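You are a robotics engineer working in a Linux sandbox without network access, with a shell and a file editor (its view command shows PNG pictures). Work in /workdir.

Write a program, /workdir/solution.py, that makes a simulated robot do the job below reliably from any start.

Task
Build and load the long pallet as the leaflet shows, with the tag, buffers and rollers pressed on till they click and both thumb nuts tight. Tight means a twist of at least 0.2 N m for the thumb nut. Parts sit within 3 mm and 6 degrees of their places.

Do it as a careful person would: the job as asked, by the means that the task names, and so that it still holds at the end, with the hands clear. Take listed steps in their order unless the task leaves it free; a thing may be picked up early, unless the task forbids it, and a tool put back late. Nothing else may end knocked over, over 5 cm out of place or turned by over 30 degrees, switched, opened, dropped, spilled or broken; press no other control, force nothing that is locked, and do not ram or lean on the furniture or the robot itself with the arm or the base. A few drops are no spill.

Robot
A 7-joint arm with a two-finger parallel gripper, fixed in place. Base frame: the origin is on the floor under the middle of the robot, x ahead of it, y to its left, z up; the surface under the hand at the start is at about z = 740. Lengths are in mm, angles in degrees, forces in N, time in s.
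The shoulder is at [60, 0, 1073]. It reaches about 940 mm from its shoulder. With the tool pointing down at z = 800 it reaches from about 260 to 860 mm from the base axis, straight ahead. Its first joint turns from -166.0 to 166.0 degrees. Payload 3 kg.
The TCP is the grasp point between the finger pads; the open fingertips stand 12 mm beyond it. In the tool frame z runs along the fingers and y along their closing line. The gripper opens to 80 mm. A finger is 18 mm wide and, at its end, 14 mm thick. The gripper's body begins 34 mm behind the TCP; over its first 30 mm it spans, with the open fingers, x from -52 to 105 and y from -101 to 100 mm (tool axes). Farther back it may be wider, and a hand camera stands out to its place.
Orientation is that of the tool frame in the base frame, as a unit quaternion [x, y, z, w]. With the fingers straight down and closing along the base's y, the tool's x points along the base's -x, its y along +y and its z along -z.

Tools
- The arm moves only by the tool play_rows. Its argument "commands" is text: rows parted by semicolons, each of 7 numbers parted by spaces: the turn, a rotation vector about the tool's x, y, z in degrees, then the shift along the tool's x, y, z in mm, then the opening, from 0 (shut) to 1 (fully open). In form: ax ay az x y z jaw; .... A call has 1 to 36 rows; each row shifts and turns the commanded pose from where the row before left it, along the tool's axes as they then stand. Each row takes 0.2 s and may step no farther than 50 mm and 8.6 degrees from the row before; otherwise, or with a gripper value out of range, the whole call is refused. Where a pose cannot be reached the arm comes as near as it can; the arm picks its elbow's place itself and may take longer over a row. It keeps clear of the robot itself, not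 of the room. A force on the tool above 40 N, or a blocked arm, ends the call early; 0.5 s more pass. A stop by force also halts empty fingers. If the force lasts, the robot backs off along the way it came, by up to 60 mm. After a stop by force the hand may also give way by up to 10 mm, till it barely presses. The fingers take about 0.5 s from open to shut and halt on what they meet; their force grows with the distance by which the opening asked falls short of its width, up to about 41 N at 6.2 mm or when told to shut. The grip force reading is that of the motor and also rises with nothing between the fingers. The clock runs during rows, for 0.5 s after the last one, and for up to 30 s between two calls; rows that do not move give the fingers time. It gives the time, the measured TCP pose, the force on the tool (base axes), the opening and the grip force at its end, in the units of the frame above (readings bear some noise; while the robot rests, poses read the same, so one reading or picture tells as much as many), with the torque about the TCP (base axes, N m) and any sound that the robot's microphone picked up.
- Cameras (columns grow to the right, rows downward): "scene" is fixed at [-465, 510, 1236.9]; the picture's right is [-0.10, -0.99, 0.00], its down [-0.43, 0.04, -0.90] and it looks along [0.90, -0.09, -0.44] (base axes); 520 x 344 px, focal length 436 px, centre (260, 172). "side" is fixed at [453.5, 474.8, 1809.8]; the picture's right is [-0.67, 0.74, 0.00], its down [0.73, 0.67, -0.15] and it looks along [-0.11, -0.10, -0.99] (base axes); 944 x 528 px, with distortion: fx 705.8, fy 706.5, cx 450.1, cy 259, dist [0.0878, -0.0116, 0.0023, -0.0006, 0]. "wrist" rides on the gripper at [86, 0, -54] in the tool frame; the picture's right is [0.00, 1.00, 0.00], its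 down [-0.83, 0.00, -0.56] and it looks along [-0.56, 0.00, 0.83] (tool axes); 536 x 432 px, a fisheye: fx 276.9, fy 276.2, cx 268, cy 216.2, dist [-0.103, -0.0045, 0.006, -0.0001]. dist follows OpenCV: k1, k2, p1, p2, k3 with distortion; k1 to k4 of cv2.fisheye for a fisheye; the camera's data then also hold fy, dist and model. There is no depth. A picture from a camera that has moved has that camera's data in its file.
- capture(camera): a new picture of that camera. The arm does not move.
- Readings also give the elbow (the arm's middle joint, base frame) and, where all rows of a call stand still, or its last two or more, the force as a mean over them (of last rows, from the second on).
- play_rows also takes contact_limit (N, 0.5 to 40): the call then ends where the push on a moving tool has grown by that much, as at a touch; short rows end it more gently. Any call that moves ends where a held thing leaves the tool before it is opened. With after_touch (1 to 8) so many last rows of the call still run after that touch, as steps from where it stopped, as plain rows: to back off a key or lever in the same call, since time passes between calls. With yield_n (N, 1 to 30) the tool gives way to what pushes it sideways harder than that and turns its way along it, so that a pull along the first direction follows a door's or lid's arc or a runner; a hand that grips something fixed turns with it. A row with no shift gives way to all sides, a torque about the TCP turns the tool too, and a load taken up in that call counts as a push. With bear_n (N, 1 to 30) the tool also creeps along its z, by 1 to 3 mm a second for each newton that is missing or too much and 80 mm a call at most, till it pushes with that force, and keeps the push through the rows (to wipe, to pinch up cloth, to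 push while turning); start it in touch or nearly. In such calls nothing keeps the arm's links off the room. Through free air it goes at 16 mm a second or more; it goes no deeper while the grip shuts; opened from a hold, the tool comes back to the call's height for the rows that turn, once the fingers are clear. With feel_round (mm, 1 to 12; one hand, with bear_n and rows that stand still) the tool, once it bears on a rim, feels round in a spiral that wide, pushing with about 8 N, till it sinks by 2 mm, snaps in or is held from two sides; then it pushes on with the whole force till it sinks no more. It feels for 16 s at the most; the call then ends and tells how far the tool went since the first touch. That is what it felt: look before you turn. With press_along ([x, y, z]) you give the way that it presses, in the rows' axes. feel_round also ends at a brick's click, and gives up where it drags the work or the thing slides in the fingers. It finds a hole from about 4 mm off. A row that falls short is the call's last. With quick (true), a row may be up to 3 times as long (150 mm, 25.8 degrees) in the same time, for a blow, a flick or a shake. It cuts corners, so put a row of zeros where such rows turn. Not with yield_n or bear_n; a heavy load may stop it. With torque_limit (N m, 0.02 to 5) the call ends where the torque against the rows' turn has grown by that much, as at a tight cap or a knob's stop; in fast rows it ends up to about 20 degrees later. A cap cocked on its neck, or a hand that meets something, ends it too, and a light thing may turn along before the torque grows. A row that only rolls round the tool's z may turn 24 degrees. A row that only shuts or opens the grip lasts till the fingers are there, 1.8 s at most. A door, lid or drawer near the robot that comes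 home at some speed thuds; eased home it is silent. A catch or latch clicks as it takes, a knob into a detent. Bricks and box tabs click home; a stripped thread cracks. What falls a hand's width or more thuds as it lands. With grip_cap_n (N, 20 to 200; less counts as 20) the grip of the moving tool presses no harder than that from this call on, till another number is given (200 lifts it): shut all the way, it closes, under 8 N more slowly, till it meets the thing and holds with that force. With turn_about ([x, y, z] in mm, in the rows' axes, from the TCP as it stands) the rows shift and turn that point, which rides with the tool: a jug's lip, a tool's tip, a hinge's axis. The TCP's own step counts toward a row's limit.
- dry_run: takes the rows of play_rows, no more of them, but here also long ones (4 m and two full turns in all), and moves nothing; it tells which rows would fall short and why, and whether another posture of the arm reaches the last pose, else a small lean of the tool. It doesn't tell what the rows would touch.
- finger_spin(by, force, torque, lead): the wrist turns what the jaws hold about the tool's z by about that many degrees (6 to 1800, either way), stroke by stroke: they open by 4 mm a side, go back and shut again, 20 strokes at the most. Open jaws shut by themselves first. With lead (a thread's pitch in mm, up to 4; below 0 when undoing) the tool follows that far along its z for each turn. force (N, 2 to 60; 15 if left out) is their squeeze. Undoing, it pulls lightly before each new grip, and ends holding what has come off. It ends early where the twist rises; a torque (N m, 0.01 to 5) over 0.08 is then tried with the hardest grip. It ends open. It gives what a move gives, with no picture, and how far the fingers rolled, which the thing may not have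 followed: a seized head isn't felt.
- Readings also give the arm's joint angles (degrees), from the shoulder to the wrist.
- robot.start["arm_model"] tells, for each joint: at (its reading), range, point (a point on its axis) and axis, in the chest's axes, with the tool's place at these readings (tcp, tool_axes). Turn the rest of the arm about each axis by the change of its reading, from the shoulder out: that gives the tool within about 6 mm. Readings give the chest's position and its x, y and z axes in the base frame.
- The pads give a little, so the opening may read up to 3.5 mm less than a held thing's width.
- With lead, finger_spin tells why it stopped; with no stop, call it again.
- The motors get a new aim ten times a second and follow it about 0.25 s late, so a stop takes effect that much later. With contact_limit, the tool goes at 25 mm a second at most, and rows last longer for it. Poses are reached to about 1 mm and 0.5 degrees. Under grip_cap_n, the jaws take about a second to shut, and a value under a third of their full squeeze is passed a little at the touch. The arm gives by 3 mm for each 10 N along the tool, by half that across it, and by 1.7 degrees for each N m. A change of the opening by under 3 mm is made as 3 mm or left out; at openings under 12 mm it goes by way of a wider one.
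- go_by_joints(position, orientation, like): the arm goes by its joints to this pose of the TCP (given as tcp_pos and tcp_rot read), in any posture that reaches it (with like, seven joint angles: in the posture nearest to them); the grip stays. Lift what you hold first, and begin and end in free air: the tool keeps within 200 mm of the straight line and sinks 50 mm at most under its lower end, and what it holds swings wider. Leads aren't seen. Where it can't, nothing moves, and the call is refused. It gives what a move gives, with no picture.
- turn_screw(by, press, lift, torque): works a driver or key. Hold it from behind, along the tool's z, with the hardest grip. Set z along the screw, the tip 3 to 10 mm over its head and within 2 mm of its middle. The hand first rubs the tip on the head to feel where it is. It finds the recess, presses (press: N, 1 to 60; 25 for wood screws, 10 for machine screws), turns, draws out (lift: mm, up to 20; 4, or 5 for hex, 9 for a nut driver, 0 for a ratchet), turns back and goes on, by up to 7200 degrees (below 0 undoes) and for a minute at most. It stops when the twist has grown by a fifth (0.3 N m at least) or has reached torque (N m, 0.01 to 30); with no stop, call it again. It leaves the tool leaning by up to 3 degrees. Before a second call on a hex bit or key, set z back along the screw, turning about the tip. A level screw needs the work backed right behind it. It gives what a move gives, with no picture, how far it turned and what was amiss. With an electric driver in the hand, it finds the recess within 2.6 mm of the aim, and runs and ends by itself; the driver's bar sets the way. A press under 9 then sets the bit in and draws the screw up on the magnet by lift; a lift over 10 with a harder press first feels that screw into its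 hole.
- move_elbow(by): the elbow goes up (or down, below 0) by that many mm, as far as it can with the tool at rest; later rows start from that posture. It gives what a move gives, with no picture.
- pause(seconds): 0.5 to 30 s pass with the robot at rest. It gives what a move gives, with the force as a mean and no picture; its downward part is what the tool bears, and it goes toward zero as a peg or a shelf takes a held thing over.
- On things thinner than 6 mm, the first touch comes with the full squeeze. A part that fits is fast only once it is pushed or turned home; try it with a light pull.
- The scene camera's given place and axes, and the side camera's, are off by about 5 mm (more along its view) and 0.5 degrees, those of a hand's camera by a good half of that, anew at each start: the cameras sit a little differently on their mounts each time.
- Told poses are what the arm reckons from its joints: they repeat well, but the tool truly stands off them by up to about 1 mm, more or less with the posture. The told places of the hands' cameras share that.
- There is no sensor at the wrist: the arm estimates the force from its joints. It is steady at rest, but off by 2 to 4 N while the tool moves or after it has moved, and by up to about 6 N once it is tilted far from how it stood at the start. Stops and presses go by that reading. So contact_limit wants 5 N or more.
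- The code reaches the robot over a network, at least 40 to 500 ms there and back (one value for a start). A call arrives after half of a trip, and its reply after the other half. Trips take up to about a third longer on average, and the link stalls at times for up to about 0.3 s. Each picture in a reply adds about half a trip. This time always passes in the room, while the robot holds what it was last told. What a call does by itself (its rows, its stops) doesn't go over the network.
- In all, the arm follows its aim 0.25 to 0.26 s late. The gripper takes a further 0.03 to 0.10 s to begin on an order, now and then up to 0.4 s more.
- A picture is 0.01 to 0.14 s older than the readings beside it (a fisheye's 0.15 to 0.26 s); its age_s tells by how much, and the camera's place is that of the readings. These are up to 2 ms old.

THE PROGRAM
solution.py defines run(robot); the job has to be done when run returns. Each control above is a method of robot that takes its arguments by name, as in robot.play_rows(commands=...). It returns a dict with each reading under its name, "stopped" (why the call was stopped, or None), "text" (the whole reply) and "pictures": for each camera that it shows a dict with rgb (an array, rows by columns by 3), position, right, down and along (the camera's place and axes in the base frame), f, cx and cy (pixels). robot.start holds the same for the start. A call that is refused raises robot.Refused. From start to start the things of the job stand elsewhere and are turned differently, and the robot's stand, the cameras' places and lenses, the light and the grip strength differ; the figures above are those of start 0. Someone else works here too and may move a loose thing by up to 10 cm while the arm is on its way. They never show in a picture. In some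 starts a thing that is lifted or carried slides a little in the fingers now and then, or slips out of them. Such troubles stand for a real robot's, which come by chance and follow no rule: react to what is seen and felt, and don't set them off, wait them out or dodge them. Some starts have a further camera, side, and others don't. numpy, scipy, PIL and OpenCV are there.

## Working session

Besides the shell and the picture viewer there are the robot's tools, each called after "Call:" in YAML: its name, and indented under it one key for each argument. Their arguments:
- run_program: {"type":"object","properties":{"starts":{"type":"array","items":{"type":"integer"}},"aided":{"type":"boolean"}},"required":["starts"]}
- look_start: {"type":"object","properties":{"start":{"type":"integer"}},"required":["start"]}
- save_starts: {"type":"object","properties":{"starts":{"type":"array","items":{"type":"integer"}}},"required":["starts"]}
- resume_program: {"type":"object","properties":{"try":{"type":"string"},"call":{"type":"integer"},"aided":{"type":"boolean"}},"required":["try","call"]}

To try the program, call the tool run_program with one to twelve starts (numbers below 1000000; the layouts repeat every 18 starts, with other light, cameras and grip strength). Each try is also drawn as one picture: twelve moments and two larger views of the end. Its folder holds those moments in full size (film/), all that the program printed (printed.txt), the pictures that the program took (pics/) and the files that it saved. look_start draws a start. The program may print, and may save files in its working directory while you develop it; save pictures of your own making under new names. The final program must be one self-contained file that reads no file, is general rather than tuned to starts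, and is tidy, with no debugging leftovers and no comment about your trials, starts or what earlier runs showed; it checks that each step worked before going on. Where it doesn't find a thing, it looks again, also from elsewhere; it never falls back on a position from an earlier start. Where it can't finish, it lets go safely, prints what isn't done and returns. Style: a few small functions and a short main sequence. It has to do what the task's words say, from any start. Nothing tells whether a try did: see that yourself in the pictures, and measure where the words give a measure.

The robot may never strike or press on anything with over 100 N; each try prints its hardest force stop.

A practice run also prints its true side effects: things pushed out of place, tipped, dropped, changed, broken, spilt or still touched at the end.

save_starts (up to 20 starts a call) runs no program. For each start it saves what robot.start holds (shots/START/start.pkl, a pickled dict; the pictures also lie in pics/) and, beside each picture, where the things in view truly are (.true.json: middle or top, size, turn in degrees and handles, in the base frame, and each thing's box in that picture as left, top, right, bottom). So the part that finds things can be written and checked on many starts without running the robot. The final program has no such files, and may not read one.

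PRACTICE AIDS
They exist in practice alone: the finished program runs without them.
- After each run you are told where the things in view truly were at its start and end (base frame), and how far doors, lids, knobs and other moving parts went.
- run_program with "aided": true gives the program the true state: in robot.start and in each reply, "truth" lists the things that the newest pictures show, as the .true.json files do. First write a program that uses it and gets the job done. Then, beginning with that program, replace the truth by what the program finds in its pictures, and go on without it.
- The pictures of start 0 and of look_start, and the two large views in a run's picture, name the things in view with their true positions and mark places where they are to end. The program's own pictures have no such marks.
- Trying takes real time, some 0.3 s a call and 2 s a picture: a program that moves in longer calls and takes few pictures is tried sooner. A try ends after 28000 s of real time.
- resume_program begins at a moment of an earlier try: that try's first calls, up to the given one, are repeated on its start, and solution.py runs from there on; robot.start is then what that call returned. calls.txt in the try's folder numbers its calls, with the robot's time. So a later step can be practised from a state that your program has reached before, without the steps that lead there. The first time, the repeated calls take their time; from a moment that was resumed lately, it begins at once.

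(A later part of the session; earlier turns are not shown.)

Call:
run_program:
  starts: [0,4,5,10,13,14,16,9]

```text
start 0: the program ran to its end; ended at 46 s after 25 calls; force stops 0; side effects: none; picture: runs/007_start0/film.png
truly, at the start (base frame, mm): dowel pin middle [501.0, 296.0, 765.0], turned -45.0 degrees; nest block middle [279.0, 689.0, 756.0], turned -44.0 degrees; terminal strip middle [211.0, 442.0, 756.0], turned 5.0 degrees; dowel pin middle [540.0, 257.0, 765.0], turned -45.0 degrees; nest block middle [187.0, 680.0, 756.0], turned -30.0 degrees; terminal strip middle [99.0, 564.0, 756.0], turned 15.0 degrees; sensor flag middle [537.0, 163.0, 768.0], turned -45.0 degrees; corner roller middle [309.0, 366.0, 755.0], turned -7.0 degrees; corner roller middle [569.0, 358.0, 755.0], turned 57.0 degrees; corner roller middle [582.0, 286.0, 755.0], turned 52.0 degrees; corner roller middle [599.0, 415.0, 755.0], turned -26.0 degrees; end buffer middle [410.0, 245.0, 757.0], turned 87.0 degrees; thumb nut middle [682.0, 350.0, 753.0], turned 153.0 degrees; end buffer middle [490.0, 251.0, 757.0], turned 70.0 degrees; thumb nut middle [643.0, 115.0, 748.0], turned -28.0 degrees; data tag middle [585.0, 211.0, 758.0], turned -45.0 degrees
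truly, at the end (base frame, mm): dowel pin middle [501.0, 296.0, 765.0], turned -45.0 degrees; nest block middle [279.0, 689.0, 756.0], turned -44.0 degrees; terminal strip middle [211.0, 442.0, 756.0], turned 5.0 degrees; dowel pin middle [540.0, 257.0, 765.0], turned -45.0 degrees; nest block middle [187.0, 680.0, 756.0], turned -30.0 degrees; terminal strip middle [99.0, 564.0, 756.0], turned 15.0 degrees; sensor flag middle [537.0, 163.0, 768.0], turned -45.0 degrees; corner roller middle [309.0, 366.0, 755.0], turned -7.0 degrees; corner roller middle [569.0, 358.0, 755.0], turned 57.0 degrees; corner roller middle [582.0, 286.0, 755.0], turned 52.0 degrees; corner roller middle [599.0, 415.0, 755.0], turned -26.0 degrees; end buffer middle [410.0, 245.0, 757.0], turned 87.0 degrees; thumb nut middle [682.0, 350.0, 753.0], turned 153.0 degrees; end buffer middle [490.0, 251.0, 757.0], turned 70.0 degrees; thumb nut middle [643.0, 115.0, 748.0], turned -28.0 degrees; data tag middle [585.0, 211.0, 758.0], turned -45.0 degrees

start 4: the program ran to its end; ended at 48 s after 25 calls; force stops 0; side effects: none; picture: runs/007_start4/film.png
truly, at the start (base frame, mm): dowel pin middle [501.0, 437.0, 765.0], turned -45.0 degrees; nest block middle [279.0, 831.0, 756.0], turned -43.0 degrees; terminal strip middle [180.0, 732.0, 756.0], turned -48.0 degrees; nest block middle [228.0, 780.0, 756.0], turned -47.0 degrees; terminal strip middle [181.0, 591.0, 755.0], turned 89.0 degrees; sensor flag middle [537.0, 304.0, 768.0], turned -45.0 degrees; corner roller middle [582.0, 500.0, 755.0], turned -43.0 degrees; corner roller middle [422.0, 400.0, 755.0], turned -112.0 degrees; corner roller middle [344.0, 468.0, 755.0], turned 123.0 degrees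; corner roller middle [545.0, 453.0, 755.0], turned -102.0 degrees; end buffer middle [587.0, 564.0, 757.0], turned 42.0 degrees; thumb nut middle [694.0, 402.0, 756.0], turned -31.0 degrees; end buffer middle [470.0, 326.0, 757.0], turned 149.0 degrees; thumb nut middle [511.0, 248.0, 753.0], turned 137.0 degrees; data tag middle [585.0, 352.0, 758.0], turned -45.0 degrees; pallet kit board middle [385.0, 583.0, 751.0], turned -45.0 degrees
truly, at the end (base frame, mm): dowel pin middle [501.0, 437.0, 765.0], turned -45.0 degrees; nest block middle [279.0, 831.0, 756.0], turned -43.0 degrees; terminal strip middle [180.0, 732.0, 756.0], turned -48.0 degrees; nest block middle [228.0, 780.0, 756.0], turned -47.0 degrees; terminal strip middle [181.0, 591.0, 755.0], turned 89.0 degrees; sensor flag middle [537.0, 304.0, 768.0], turned -45.0 degrees; corner roller middle [582.0, 500.0, 755.0], turned -43.0 degrees; corner roller middle [422.0, 400.0, 755.0], turned -112.0 degrees; corner roller middle [344.0, 468.0, 755.0], turned 123.0 degrees; corner roller middle [545.0, 453.0, 755.0], turned -102.0 degrees; end buffer middle [587.0, 564.0, 757.0], turned 42.0 degrees; thumb nut middle [694.0, 402.0, 756.0], turned -31.0 degrees; end buffer middle [470.0, 326.0, 757.0], turned 149.0 degrees; thumb nut middle [511.0, 248.0, 753.0], turned 137.0 degrees; data tag middle [585.0, 352.0, 758.0], turned -45.0 degrees; grey t-shirt middle [170.0, 1042.0, 784.0], its own corners (two of the hem, then the upper outer ends) [[242.0, 982.0, 744.0], [149.0, 1036.0, 742.0], [318.0, 1077.0, 752.0], [177.0, 951.0, 741.0]], the middle of its top edge [115.0, 1143.0, 744.0], 12% lying open

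start 5: the program ran to its end; ended at 35 s after 25 calls; force stops 0; side effects: none; picture: runs/007_start5/film.png
truly, at the start (base frame, mm): dowel pin middle [571.0, 366.0, 765.0], turned -45.0 degrees; nest block middle [367.0, 777.0, 756.0], turned -47.0 degrees; terminal strip middle [252.0, 559.0, 756.0], turned -54.0 degrees; dowel pin middle [610.0, 327.0, 765.0], turned -45.0 degrees; nest block middle [339.0, 729.0, 756.0], turned -45.0 degrees; terminal strip middle [127.0, 641.0, 755.0], turned -82.0 degrees; sensor flag middle [608.0, 233.0, 768.0], turned -45.0 degrees; corner roller middle [408.0, 397.0, 755.0], turned 45.0 degrees; corner roller middle [697.0, 414.0, 755.0], turned -45.0 degrees; corner roller middle [615.0, 410.0, 755.0], turned -45.0 degrees; corner roller middle [538.0, 327.0, 755.0], turned -25.0 degrees; end buffer middle [490.0, 317.0, 757.0], turned 51.0 degrees; thumb nut middle [566.0, 213.0, 756.0], turned -147.0 degrees; end buffer middle [562.0, 279.0, 757.0], turned -45.0 degrees; thumb nut middle [690.0, 190.0, 748.0], turned -32.0 degrees; data tag middle [656.0, 281.0, 758.0], turned -45.0 degrees
truly, at the end (base frame, mm): dowel pin middle [571.0, 366.0, 765.0], turned -45.0 degrees; nest block middle [367.0, 777.0, 756.0], turned -47.0 degrees; terminal strip middle [252.0, 559.0, 756.0], turned -54.0 degrees; dowel pin middle [610.0, 327.0, 765.0], turned -45.0 degrees; nest block middle [339.0, 729.0, 756.0], turned -45.0 degrees; terminal strip middle [127.0, 641.0, 755.0], turned -82.0 degrees; sensor flag middle [608.0, 233.0, 768.0], turned -45.0 degrees; corner roller middle [408.0, 397.0, 755.0], turned 45.0 degrees; corner roller middle [697.0, 414.0, 755.0], turned -45.0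 degrees; corner roller middle [615.0, 410.0, 755.0], turned -45.0 degrees; corner roller middle [538.0, 327.0, 755.0], turned -25.0 degrees; end buffer middle [490.0, 317.0, 757.0], turned 51.0 degrees; thumb nut middle [566.0, 213.0, 756.0], turned -147.0 degrees; end buffer middle [562.0, 279.0, 757.0], turned -45.0 degrees; thumb nut middle [690.0, 190.0, 748.0], turned -32.0 degrees; data tag middle [656.0, 281.0, 758.0], turned -45.0 degrees

start 10: the program crashed; ended at 2 s after 2 calls; force stops 0; side effects: none; picture: runs/007_start10/film.png
truly, at the start (base frame, mm): dowel pin middle [501.0, 437.0, 765.0], turned -45.0 degrees; nest block middle [279.0, 831.0, 756.0], turned -44.0 degrees; terminal strip middle [86.0, 763.0, 756.0], turned 162.0 degrees; dowel pin middle [540.0, 398.0, 765.0], turned -45.0 degrees; nest block middle [228.0, 780.0, 756.0], turned -47.0 degrees; terminal strip middle [177.0, 629.0, 756.0], turned 160.0 degrees; sensor flag middle [537.0, 304.0, 768.0], turned -45.0 degrees; corner roller middle [403.0, 399.0, 755.0], turned 108.0 degrees; corner roller middle [626.0, 484.0, 755.0], turned -45.0 degrees; corner roller middle [564.0, 421.0, 755.0], turned 143.0 degrees; corner roller middle [596.0, 551.0, 755.0], turned 101.0 degrees; end buffer middle [351.0, 472.0, 757.0], turned -159.0 degrees; thumb nut middle [657.0, 456.0, 756.0], turned -48.0 degrees; end buffer middle [468.0, 413.0, 757.0], turned -49.0 degrees; thumb nut middle [635.0, 253.0, 748.0], turned -37.0 degrees; data tag middle [585.0, 352.0, 758.0], turned -45.0 degrees
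truly, at the end (base frame, mm): dowel pin middle [501.0, 437.0, 765.0], turned -45.0 degrees; nest block middle [279.0, 831.0, 756.0], turned -44.0 degrees; terminal strip middle [86.0, 763.0, 756.0], turned 162.0 degrees; dowel pin middle [540.0, 398.0, 765.0], turned -45.0 degrees; nest block middle [228.0, 780.0, 756.0], turned -47.0 degrees; terminal strip middle [177.0, 629.0, 756.0], turned 160.0 degrees; sensor flag middle [537.0, 304.0, 768.0], turned -45.0 degrees; corner roller middle [403.0, 399.0, 755.0], turned 108.0 degrees; corner roller middle [626.0, 484.0, 755.0], turned -45.0 degrees; corner roller middle [564.0, 421.0, 755.0], turned 143.0 degrees; corner roller middle [596.0, 551.0, 755.0], turned 101.0 degrees; end buffer middle [351.0, 472.0, 757.0], turned -159.0 degrees; thumb nut middle [657.0, 456.0, 756.0], turned -48.0 degrees; end buffer middle [468.0, 413.0, 757.0], turned -49.0 degrees; thumb nut middle [635.0, 253.0, 748.0], turned -37.0 degrees; data tag middle [585.0, 352.0, 758.0], turned -45.0 degrees
Traceback (most recent call last):
  File "solution.py", line 469, in run
    try: main(rec)
         ~~~~^^^^^
  File "solution.py", line 475, in run
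    pallet=find_pallet(arm)
  File "solution.py", line 412, in find_pallet
    arm.move(hand_pose(at(frame(SHOULDER * (1, 1, 0), (0, 0, yaw)), (480, 0, 1070)), yaw), rest=1)
    ~~~~~~~~^^^^^^^^^^^^^^^^^^^^^^^^^^^^^^^^^^^^^^^^^^^^^^^^^^^^^^^^^^^^^^^^^^^^^^^^^^^^^^^^^^^^^^
  File "solution.py", line 336, in move
    return self.play(poses[1:] + [poses[-1]] * rest, **options)
           ~~~~~~~~~^^^^^^^^^^^^^^^^^^^^^^^^^^^^^^^^^^^^^^^^^^^
  File "solution.py", line 326, in play
    self.read(self.robot.play_rows(commands="; ".join(rows), **options))
              ~~~~~~~~~~~~~~~~~~~~^^^^^^^^^^^^^^^^^^^^^^^^^^^^^^^^^^^^^
  File "solution.py", line 453, in call
    try: r=f(**kw)
           ~^^^^^^
Refused: 1.0012 is not a number from 0 to 1

start 13: the program ran to its end; ended at 38 s after 25 calls; force stops 0; side effects: none; picture: runs/007_start13/film.png
truly, at the start (base frame, mm): dowel pin middle [571.0, 366.0, 765.0], turned -45.0 degrees; nest block middle [374.0, 764.0, 756.0], turned 138.0 degrees; terminal strip middle [251.0, 661.0, 756.0], turned -48.0 degrees; dowel pin middle [610.0, 327.0, 765.0], turned -45.0 degrees; nest block middle [328.0, 707.0, 756.0], turned -44.0 degrees; terminal strip middle [291.0, 460.0, 753.0], turned -29.0 degrees; sensor flag middle [608.0, 233.0, 768.0], turned -45.0 degrees; corner roller middle [697.0, 403.0, 755.0], turned -68.0 degrees; corner roller middle [564.0, 590.0, 755.0], turned -54.0 degrees; corner roller middle [592.0, 398.0, 755.0], turned 15.0 degrees; corner roller middle [654.0, 371.0, 755.0], turned -45.0 degrees; end buffer middle [499.0, 358.0, 757.0], turned -96.0 degrees; thumb nut middle [764.0, 351.0, 756.0], turned 101.0 degrees; end buffer middle [534.0, 310.0, 757.0],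 turned 169.0 degrees; thumb nut middle [566.0, 193.0, 753.0], turned -45.0 degrees; data tag middle [656.0, 281.0, 758.0], turned -45.0 degrees
truly, at the end (base frame, mm): dowel pin middle [571.0, 366.0, 765.0], turned -45.0 degrees; nest block middle [374.0, 764.0, 756.0], turned 138.0 degrees; terminal strip middle [251.0, 661.0, 756.0], turned -48.0 degrees; dowel pin middle [610.0, 327.0, 765.0], turned -45.0 degrees; nest block middle [328.0, 707.0, 756.0], turned -44.0 degrees; terminal strip middle [291.0, 460.0, 753.0], turned -29.0 degrees; sensor flag middle [608.0, 233.0, 768.0], turned -45.0 degrees; corner roller middle [697.0, 403.0, 755.0], turned -68.0 degrees; corner roller middle [564.0, 590.0, 755.0], turned -54.0 degrees; corner roller middle [592.0, 398.0, 755.0], turned 15.0 degrees; corner roller middle [654.0, 371.0, 755.0], turned -45.0 degrees; end buffer middle [499.0, 358.0, 757.0], turned -96.0 degrees; thumb nut middle [764.0, 351.0, 756.0], turned 101.0 degrees; end buffer middle [534.0, 310.0, 757.0], turned 169.0 degrees; thumb nut middle [566.0, 193.0, 753.0], turned -45.0 degrees; data tag middle [656.0, 281.0, 758.0], turned -45.0 degrees

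start 14: the program ran to its end; ended at 38 s after 25 calls; force stops 0; side effects: none; picture: runs/007_start14/film.png
truly, at the start (base frame, mm): dowel pin middle [571.0, 437.0, 765.0], turned -45.0 degrees; nest block middle [350.0, 831.0, 756.0], turned -44.0 degrees; terminal strip middle [136.0, 678.0, 748.0], turned -43.0 degrees; dowel pin middle [610.0, 398.0, 765.0], turned -45.0 degrees; nest block middle [299.0, 780.0, 756.0], turned -47.0 degrees; terminal strip middle [246.0, 624.0, 756.0], turned 180.0 degrees; sensor flag middle [608.0, 304.0, 768.0], turned -45.0 degrees; corner roller middle [496.0, 416.0, 755.0], turned 65.0 degrees; corner roller middle [663.0, 505.0, 755.0], turned -132.0 degrees; corner roller middle [409.0, 465.0, 755.0], turned 92.0 degrees; corner roller middle [541.0, 325.0, 755.0], turned 102.0 degrees; end buffer middle [696.0, 475.0, 757.0], turned -61.0 degrees; thumb nut middle [773.0, 456.0, 756.0], turned -29.0 degrees; end buffer middle [581.0, 375.0, 757.0], turned 73.0 degrees; thumb nut middle [714.0, 368.0, 756.0], turned -42.0 degrees; data tag middle [656.0, 352.0, 758.0], turned -45.0 degrees
truly, at the end (base frame, mm): dowel pin middle [571.0, 437.0, 765.0], turned -45.0 degrees; nest block middle [350.0, 831.0, 756.0], turned -44.0 degrees; terminal strip middle [136.0, 678.0, 748.0], turned -43.0 degrees; dowel pin middle [610.0, 398.0, 765.0], turned -45.0 degrees; nest block middle [299.0, 780.0, 756.0], turned -47.0 degrees; terminal strip middle [246.0, 624.0, 756.0], turned 180.0 degrees; sensor flag middle [608.0, 304.0, 768.0], turned -45.0 degrees; corner roller middle [496.0, 416.0, 755.0], turned 65.0 degrees; corner roller middle [663.0, 505.0, 755.0], turned -132.0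 degrees; corner roller middle [409.0, 465.0, 755.0], turned 92.0 degrees; corner roller middle [541.0, 325.0, 755.0], turned 102.0 degrees; end buffer middle [696.0, 475.0, 757.0], turned -61.0 degrees; thumb nut middle [773.0, 456.0, 756.0], turned -29.0 degrees; end buffer middle [581.0, 375.0, 757.0], turned 73.0 degrees; thumb nut middle [714.0, 368.0, 756.0], turned -42.0 degrees; data tag middle [656.0, 352.0, 758.0], turned -45.0 degrees

start 16: the program ran to its end; ended at 44 s after 27 calls; force stops 0; side effects: none; picture: runs/007_start16/film.png
truly, at the start (base frame, mm): dowel pin middle [430.0, 366.0, 765.0], turned -45.0 degrees; nest block middle [209.0, 760.0, 756.0], turned -43.0 degrees; terminal strip middle [112.0, 569.0, 756.0], turned -174.0 degrees; dowel pin middle [469.0, 327.0, 765.0], turned -45.0 degrees; nest block middle [100.0, 776.0, 756.0], turned -40.0 degrees; terminal strip middle [131.0, 487.0, 754.0], turned -141.0 degrees; sensor flag middle [467.0, 233.0, 768.0], turned -45.0 degrees; corner roller middle [516.0, 453.0, 755.0], turned -45.0 degrees; corner roller middle [348.0, 331.0, 755.0], turned 128.0 degrees; corner roller middle [511.0, 501.0, 755.0], turned -18.0 degrees; corner roller middle [477.0, 397.0, 755.0], turned -111.0 degrees; end buffer middle [269.0, 385.0, 757.0], turned 129.0 degrees; thumb nut middle [415.0, 209.0, 749.0], turned 45.0 degrees; end buffer middle [421.0, 279.0, 757.0], turned -45.0 degrees; thumb nut middle [573.0, 149.0, 748.0], turned 32.0 degrees; data tag middle [515.0, 281.0, 758.0], turned -45.0 degrees
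truly, at the end (base frame, mm): dowel pin middle [430.0, 366.0, 765.0], turned -45.0 degrees; nest block middle [209.0, 760.0, 756.0], turned -43.0 degrees; terminal strip middle [112.0, 569.0, 756.0], turned -174.0 degrees; dowel pin middle [469.0, 327.0, 765.0], turned -45.0 degrees; nest block middle [100.0, 776.0, 756.0], turned -40.0 degrees; terminal strip middle [131.0, 487.0, 754.0], turned -141.0 degrees; sensor flag middle [467.0, 233.0, 768.0], turned -45.0 degrees; corner roller middle [516.0, 453.0, 755.0], turned -45.0 degrees; corner roller middle [348.0, 331.0, 755.0], turned 128.0 degrees; corner roller middle [511.0, 501.0, 755.0], turned -18.0 degrees; corner roller middle [477.0, 397.0, 755.0], turned -111.0 degrees; end buffer middle [269.0, 385.0, 757.0], turned 129.0 degrees; thumb nut middle [415.0, 209.0, 749.0], turned 45.0 degrees; end buffer middle [421.0, 279.0, 757.0], turned -45.0 degrees; thumb nut middle [573.0, 149.0, 748.0], turned 32.0 degrees; data tag middle [515.0, 281.0, 758.0], turned -45.0 degrees

start 9: the program crashed; ended at 2 s after 2 calls; force stops 0; side effects: none; picture: runs/007_start9/film.png
truly, at the start (base frame, mm): dowel pin middle [607.0, 402.0, 765.0], turned -45.0 degrees; nest block middle [385.0, 795.0, 756.0], turned -44.0 degrees; terminal strip middle [211.0, 690.0, 756.0], turned -134.0 degrees; dowel pin middle [646.0, 363.0, 765.0], turned -45.0 degrees; nest block middle [330.0, 689.0, 756.0], turned -140.0 degrees; terminal strip middle [288.0, 543.0, 754.0], turned 49.0 degrees; sensor flag middle [643.0, 269.0, 768.0], turned -45.0 degrees; corner roller middle [707.0, 516.0, 755.0], turned 118.0 degrees; corner roller middle [674.0, 487.0, 755.0], turned -82.0 degrees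; corner roller middle [605.0, 349.0, 755.0], turned 142.0 degrees; corner roller middle [665.0, 396.0, 755.0], turned 95.0 degrees; end buffer middle [431.0, 441.0, 757.0], turned -26.0 degrees; thumb nut middle [754.0, 405.0, 756.0], turned 110.0 degrees; end buffer middle [530.0, 418.0, 757.0], turned 98.0 degrees; thumb nut middle [712.0, 200.0, 748.0], turned -87.0 degrees; data tag middle [692.0, 317.0, 758.0], turned -45.0 degrees
truly, at the end (base frame, mm): dowel pin middle [607.0, 402.0, 765.0], turned -45.0 degrees; nest block middle [385.0, 795.0, 756.0], turned -44.0 degrees; terminal strip middle [211.0, 690.0, 756.0], turned -134.0 degrees; dowel pin middle [646.0, 363.0, 765.0], turned -45.0 degrees; nest block middle [330.0, 689.0, 756.0], turned -140.0 degrees; terminal strip middle [288.0, 543.0, 754.0], turned 49.0 degrees; sensor flag middle [643.0, 269.0, 768.0], turned -45.0 degrees; corner roller middle [707.0, 516.0, 755.0], turned 118.0 degrees; corner roller middle [674.0, 487.0, 755.0], turned -82.0 degrees; corner roller middle [605.0, 349.0, 755.0], turned 142.0 degrees; corner roller middle [665.0, 396.0, 755.0], turned 95.0 degrees; end buffer middle [431.0, 441.0, 757.0], turned -26.0 degrees; thumb nut middle [754.0, 405.0, 756.0], turned 110.0 degrees; end buffer middle [530.0, 418.0, 757.0], turned 98.0 degrees; thumb nut middle [712.0, 200.0, 748.0], turned -87.0 degrees; data tag middle [692.0, 317.0, 758.0], turned -45.0 degrees
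Traceback (most recent call last):
  File "solution.py", line 469, in run
    try: main(rec)
         ~~~~^^^^^
  File "solution.py", line 475, in run
    pallet=find_pallet(arm)
  File "solution.py", line 417, in find_pallet
    arm.move(nearest_in_reach(hand_pose(at(frame(pallet[:3, 3], (0, 0, yaw)), (-50, 0, 210)), yaw)), rest=1)
    ~~~~~~~~^^^^^^^^^^^^^^^^^^^^^^^^^^^^^^^^^^^^^^^^^^^^^^^^^^^^^^^^^^^^^^^^^^^^^^^^^^^^^^^^^^^^^^^^^^^^^^^^
  File "solution.py", line 336, in move
    return self.play(poses[1:] + [poses[-1]] * rest, **options)
           ~~~~~~~~~^^^^^^^^^^^^^^^^^^^^^^^^^^^^^^^^^^^^^^^^^^^
  File "solution.py", line 326, in play
    self.read(self.robot.play_rows(commands="; ".join(rows), **options))
              ~~~~~~~~~~~~~~~~~~~~^^^^^^^^^^^^^^^^^^^^^^^^^^^^^^^^^^^^^
  File "solution.py", line 453, in call
    try: r=f(**kw)
           ~^^^^^^
Refused: 1.0012 is not a number from 0 to 1
```

```bash
cd /workdir; ls runs; grep -h '^\[' runs/0*/notes.txt
```

```text
002_start8
003_start8
004_start8
005_start0
006_start0
007_start0
007_start10
007_start13
007_start14
007_start16
007_start4
007_start5
007_start9
[410.09 466.39 765.7 ] [ -0.22   0.07 -45.06] [0.26 1.33 4.72] [-0.02  0.34  0.2 ]
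[480.24 537.53 765.84] [ -0.12   0.14 -45.17] [ 3.42 -3.54 -2.25] [ 0.15 -0.04 -0.04]
[480.55 607.72 766.13] [ -0.17   0.1  -45.03] [ 0.64  0.32 -1.59] [ 0.15 -0.21  0.3 ]
[340.39 537.24 766.66] [ -0.02   0.1  -44.93] [-0.46 -0.55 -2.37] [-0.18  0.13 -0.4 ]
[409.62 607.67 765.11] [ -0.2    0.29 -45.15] [0.37 1.43 5.88] [0.23 0.14 0.32]
[480.39 537.28 765.67] [ -0.03   0.05 -45.06] [ 0.72 -1.54  3.27] [ 0.23 -0.12 -0.15]
```

```bash
cd /workdir && ls && cat build.sh && cat dev/rec.py && wc -l src/*.py dev/*.py
```

```text
__pycache__
build.sh
dev
pics
runs
shots
solution.py
src
start0
tmp
#!/bin/bash
cd /workdir
cat src/*.py > solution.py
if [ -n "$1" ]; then cat dev/rec.py "$@" >> solution.py; fi
python3 -m py_compile solution.py


# ======== development only
import pickle, traceback
class Recorder:
    def __init__(self, robot):
        self._r=robot; self.start=robot.start; self.Refused=robot.Refused; self.log=[('start',{},robot.start)]
    def __getattr__(self, name):
        f=getattr(self._r,name)
        def call(**kw):
            try: r=f(**kw)
            except Exception as e:
                self.log.append((name,kw,{'refused':str(e),'pictures':{}})); raise
            self.log.append((name,kw,r))
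            if name not in ('capture',):
                extra={k:v for k,v in r.items() if k not in ('stopped','text','t','tcp_pos','tcp_rot','force','wrist_torque','gripper_width','grip_force','joint angles','elbow',"joints allow a turn about the tool's z of",'chest position','chest axes','truth','pictures','mean force')}
                note(' #%d'%(len(self.log)-1),name,len(kw.get('commands','').split(';')),{k:v for k,v in kw.items() if k!='commands'} or '','t',r.get('t'),r.get('tcp_pos'),'F',r.get('force'),'w',r.get('gripper_width'),r.get('grip_force'),r['stopped'] or '',extra or '')
            else: note(' #%d'%(len(self.log)-1),'capture')
            return r
        return call
def note(*a):
    with open('notes.txt','a') as f: print(*a,file=f)
def recorded(main):
    def run(robot):
        np.set_printoptions(suppress=True,linewidth=200,precision=2)
        rec=Recorder(robot)
        try: main(rec)
        finally: pickle.dump(rec.log,open('log.pkl','wb'))
    return run
  121 src/10_geometry.py
   31 src/20_shapes.py
  105 src/30_pictures.py
   91 src/40_arm.py
   94 src/50_find.py
   43 dev/base.py
   47 dev/cam.py
   18 dev/exp1.py
   13 dev/exp2.py
   24 dev/exp3.py
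   15 dev/exp4.py
    8 dev/exp5.py
   56 dev/geo.py
   17 dev/lib.py
   29 dev/rec.py
  136 dev/vis.py
  848 total
```

```bash
cd /workdir && cat src/10_geometry.py src/20_shapes.py src/30_pictures.py
```

```text
"""Builds and loads the long pallet, guided by edge models fitted to wrist pictures.

Lengths are in mm and angles in degrees. Poses are 4x4 matrices, in the base frame unless said.
"""
from dataclasses import dataclass, field

import cv2
import numpy as np
from numpy.linalg import inv, norm
from scipy.spatial.transform import Rotation

UP = np.array([0.0, 0.0, 1.0])


class Trouble(Exception):
    """A step did not work."""


# ---------------------------------------------------------------- geometry

def frame(pos=(0, 0, 0), turn=(0, 0, 0)):
    """The pose with this position and rotation vector."""
    T = np.eye(4)
    T[:3, :3] = cv2.Rodrigues(np.radians(np.asarray(turn, float)))[0]
    T[:3, 3] = pos
    return T


def spin(angle):
    return frame(turn=(0, 0, angle))


def at(T, points):
    return np.asarray(points, float) @ T[:3, :3].T + T[:3, 3]


def shifted(T, by):
    return frame(by) @ T


def turn_of(T):
    return Rotation.from_matrix(T[:3, :3]).as_rotvec(degrees=True)


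def bearing(v):
    return np.degrees(np.arctan2(v[1], v[0]))


def angle_between(a, b):
    return np.degrees(np.arctan2(norm(np.cross(a, b)), np.dot(a, b)))


def rect(w, h, x=0.0, y=0.0):
    return np.array([(-1, -1), (1, -1), (1, 1), (-1, 1)]) * (w / 2, h / 2) + (x, y)


def disc(d, x=0.0, y=0.0, n=24):
    a = np.arange(n) * 2 * np.pi / n
    return np.stack([np.cos(a), np.sin(a)], 1) * d / 2 + (x, y)


def grid(*axes):
    return np.stack(np.meshgrid(*axes, indexing="ij"), -1)


class Shape:
    """Convex prisms and marks on their faces, with their edges sampled into points."""

    def __init__(self, step=2.0):
        self.step = step
        self.solids = []
        self.edges = np.zeros((0, 13))  # point, direction, normals of both faces, sharpness

    def _edge(self, a, b, one, two, sharp, T):
        count = max(1, int(norm(b - a) / self.step))
        points = at(T, a + np.outer((np.arange(count) + 0.5) / count, b - a))
        axes = np.array([(b - a) / norm(b - a), one, two]) @ T[:3, :3].T
        rows = np.c_[points, np.tile(np.r_[axes.ravel(), sharp], (count, 1))]
        self.edges = np.vstack([self.edges, rows])

    def mark(self, outline, z, facing=1):
        for a, b in zip(outline, np.roll(outline, -1, 0)):
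            self._edge(np.r_[a, z], np.r_[b, z], facing * UP, facing * UP, True, np.eye(4))
        return self

    def prism(self, outline, low, high, T=np.eye(4), foot=True, sides=True):
        along = np.roll(outline, -1, 0) - outline
        out = np.c_[along[:, 1], -along[:, 0], np.zeros(len(along))] / norm(along, axis=1)[:, None]
        for i, (a, b) in enumerate(zip(outline, outline + along)):
            self._edge(np.r_[a, high], np.r_[b, high], out[i], UP, True, T)
            if foot:
                self._edge(np.r_[a, low], np.r_[b, low], out[i], -UP, True, T)
            if sides:
                self._edge(np.r_[a, low], np.r_[a, high], out[i], out[i - 1], out[i] @ out[i - 1] < 0.7, T)
        normals = np.vstack([out, UP, -UP]) @ T[:3, :3].T
        offsets = np.r_[(out[:, :2] * outline).sum(1), high, -low] + normals @ T[:3, 3]
        self.solids.append((normals, offsets, at(T, [(*a, z) for a in outline for z in (low, high)])))
        return self

    def corners(self):
        return np.vstack([corners for _, _, corners in self.solids])

    def gap(self, points):
        """How far the nearest of these points lies outside the shape; below 0 inside."""
        return min((points @ normals.T - offsets).max(1).min(initial=999) for normals, offsets, _ in self.solids)

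    def hides(self, points, eye):
        hidden = np.zeros(len(points), bool)
        for normals, offsets, _ in self.solids:
            rate = (eye - points) @ normals.T
            t = (offsets - 0.15 - points @ normals.T) / np.where(np.abs(rate) < 1e-9, 1e-9, rate)
            hidden |= np.where(rate < -1e-9, t, 0).max(1) < np.where(rate >= -1e-9, t, 1).min(1)
        return hidden

    def seen_edges(self, eye):
        e = self.edges
        sight = eye - e[:, :3]
        one, two = (sight * e[:, 6:9]).sum(1) > 0, (sight * e[:, 9:12]).sum(1) > 0
        e = e[np.where(e[:, 12] > 0, one | two, one != two)]
        return e[~self.hides(e[:, :3], eye), :6]


# ---------------------------------------------------------------- the kit

def pallet_shape():
    """The plate, with the origin in the middle of its top and y toward its back."""
    s = Shape(3).prism(rect(260, 132), -12, 0, foot=False, sides=False)
    s.mark(disc(21, -94), 0).mark(rect(30, 12, 40, -58), 0).prism(rect(25.2, 11.2, -40, -60), 0, 9)
    for j in (-1, 1):
        s.mark(disc(8.5, -62, 29 * j, 16), 0).prism(disc(7.8, 62, 29 * j, 16), 0, 24.3, foot=False)
        for i in (-1, 1):
            s.prism(disc(6.6, 114 * i, 50 * j, 16), 0, 18, foot=False)
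            s.prism(disc(13.7, 114 * i, 50 * j, 16), 0, 1.8, foot=False, sides=False)
            s.prism(disc(3.8, 122 * i, 10 * j, 12), 0, 13, foot=False)
    return s


def finger_shape(width, grow=0.0):
    """Both fingers in the tool frame, at this opening."""
    s = Shape(4)
    for side in (frame(turn=(0, -90, 0)), spin(180) @ frame(turn=(0, -90, 0))):
        tip = np.array([(-7.0, 0), (11.7, 0), (11.7, 14.3), (-7, 14.3)])
        shank = np.array([(-36.0, 12), (-23, 12), (-7, 5), (-7, 14.3), (-23, 26), (-36, 26)])
        for outline in (tip, shank):
            s.prism(outline + (0, width / 2), -9 - grow, 9 + grow, side)
    return s


PALLET = pallet_shape()
BOARD_SIZE, BOARD_MIDDLE = (700, 270), (0, -35)  # the kit board under the pallet, in the pallet's frame
BOARD_TOP, TABLE_TOP = -17.0, -25.0


# ---------------------------------------------------------------- pictures

class View:
    """A wrist picture. `told` is the camera's pose as told, `eye` as calibrated."""

    def __init__(self, picture, correction=np.eye(4), covers=()):
        self.rgb = cv2.GaussianBlur(picture["rgb"].astype(np.float32), (0, 0), 0.6)
        self.focal = np.array([picture["f"], picture.get("fy", picture["f"])])
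        self.centre = np.array([picture["cx"], picture["cy"]])
        self.lens = np.r_[np.asarray(picture["dist"], float)[::-1], 1]
        u, _, vt = np.linalg.svd(np.array([picture["right"], picture["down"], picture["along"]], float).T)
        self.told = frame(picture["position"])
        self.told[:3, :3] = u @ vt
        self.eye = self.told @ correction
        self.covers = list(covers)  # (shape, pose) of what is known to stand in the way

    def pixels(self, q):
        """Where points given in the camera's frame show."""
        r = np.hypot(q[..., 0], q[..., 1]) + 1e-9
        t = np.arctan2(r, q[..., 2])
        return q[..., :2] * (t * np.polyval(self.lens, t * t) / r)[..., None] * self.focal + self.centre

    def colours(self, px):
        px = px.astype(np.float32)
        return cv2.remap(self.rgb, px[..., 0], px[..., 1], cv2.INTER_LINEAR, borderMode=cv2.BORDER_REPLICATE)

    def shows(self, q, covers=()):
        """Which points (camera frame) lie within the lens's circle, above the hand and behind no cover."""
        px = self.pixels(q)
        x, y = np.moveaxis(px - self.centre, -1, 0)
        shown = (np.hypot(x, y) < 258) & (px[..., 1] > 6) & (y < 180 - x * x / 620) & (q[..., 2] > 0)
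        for shape, pose in [*self.covers, *covers]:
            T = inv(pose) @ self.eye
            shown[shown] = ~shape.hides(at(T, q[shown]), T[:3, 3])
        return shown

    def onto(self, points):
        """The colours seen at a sheet of points, and which of them are in view."""
        q = at(inv(self.eye), points)
        return self.colours(self.pixels(q)), self.shows(q)


def match_edges(view, shape, T, reach, covers):
    """For the shape's edges at T (camera frame): points, the pixels found for them, normals, strengths."""
    e = shape.seen_edges(inv(T)[:3, 3])
    e = e[view.shows(at(T, e[:, :3]), covers)]
    if not len(e):
        return np.zeros((0, 3)), np.zeros((0, 2)), np.zeros((0, 2)), np.zeros(0)
    px = view.pixels(at(T, e[:, :3]))
    along = view.pixels(at(T, e[:, :3] + 0.1 * e[:, 3:])) - px
    along /= norm(along, axis=1)[:, None] + 1e-12
    normal = along[:, ::-1] * (-1, 1)
    s = np.arange(-np.ceil(2 * reach) - 2, np.ceil(2 * reach) + 3) / 2
    line = px[:, None] + s[:, None] * normal[:, None]
    colour = sum(view.colours(line + k * along[:, None]) for k in (-1, 0, 1)) / 3
    slope = norm(colour[:, 2:] - colour[:, :-2], axis=2) / (colour.mean((1, 2))[:, None] + 60)
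    middle = slope[:, 1:-1]
    peak = np.where((middle >= slope[:, :-2]) & (middle > slope[:, 2:]), middle, 0)
    k = (np.sqrt(peak) * np.exp(-0.7 * (s[2:-2] / reach) ** 2)).argmax(1)
    i = np.arange(len(k))
    a, b, c = slope[i, k], slope[i, k + 1], slope[i, k + 2]
    found = s[k + 2] + 0.25 * np.clip((c - a) / (2 * b - a - c + 1e-9), -1, 1)
    return e[:, :3], px + found[:, None] * normal, normal, np.clip((peak[i, k] - 0.012) / 0.05, 0, 1)


def adjust(views, shape, poses, spread, reaches, covers=()):
    """Finds the x for which the shape at poses(x), one for each camera, lies on the pictures' edges.

    Returns x and the share of the shape's edges that the pictures bear out.
    """
    spread = np.asarray(spread, float)
    x = np.zeros(len(spread))
    for reach in reaches:
        matches = [match_edges(v, shape, T, reach, covers) for v, T in zip(views, poses(x))]
        strength = np.concatenate([m[3] for m in matches])
        if len(strength) < 12:
            return x, 0.0

        def misses(y):
            return np.concatenate([((v.pixels(at(T, points)) - px) * normal).sum(1)
                                   for v, T, (points, px, normal, _) in zip(views, poses(y), matches)])

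        miss = misses(x)
        J = np.stack([(misses(x + 1e-3 * unit) - miss) / 1e-3 for unit in np.eye(len(x))], 1)
        weight = strength
        for _ in range(6):
            step = -np.linalg.solve(J.T @ (J * weight[:, None]) + np.diag(spread ** -2),
                                    J.T @ (weight * miss) + x / spread ** 2)
            left = miss + J @ step
            weight = strength / (1 + (left / (0.4 * reach)) ** 2) ** 2
        x = x + step
    return x, float(np.mean(strength * np.exp(-(left / 0.8) ** 2)))


def fit(views, shape, pose, spread, reaches=(5, 3, 2, 1.5), covers=(), axes=np.eye(4)):
    """Refines a pose. The spread tells how far it may shift along, and turn about, the given axes."""
    pivot = axes.copy()
    pivot[:3, 3] = at(pose, shape.corners().mean(0))
    local = inv(pivot) @ pose
    to_camera = [inv(v.eye) @ pivot for v in views]
    x, quality = adjust(views, shape, lambda y: [T @ frame(y[:3], y[3:]) @ local for T in to_camera],
                        spread, reaches, covers)
    return pivot @ frame(x[:3], x[3:]) @ local, quality
```

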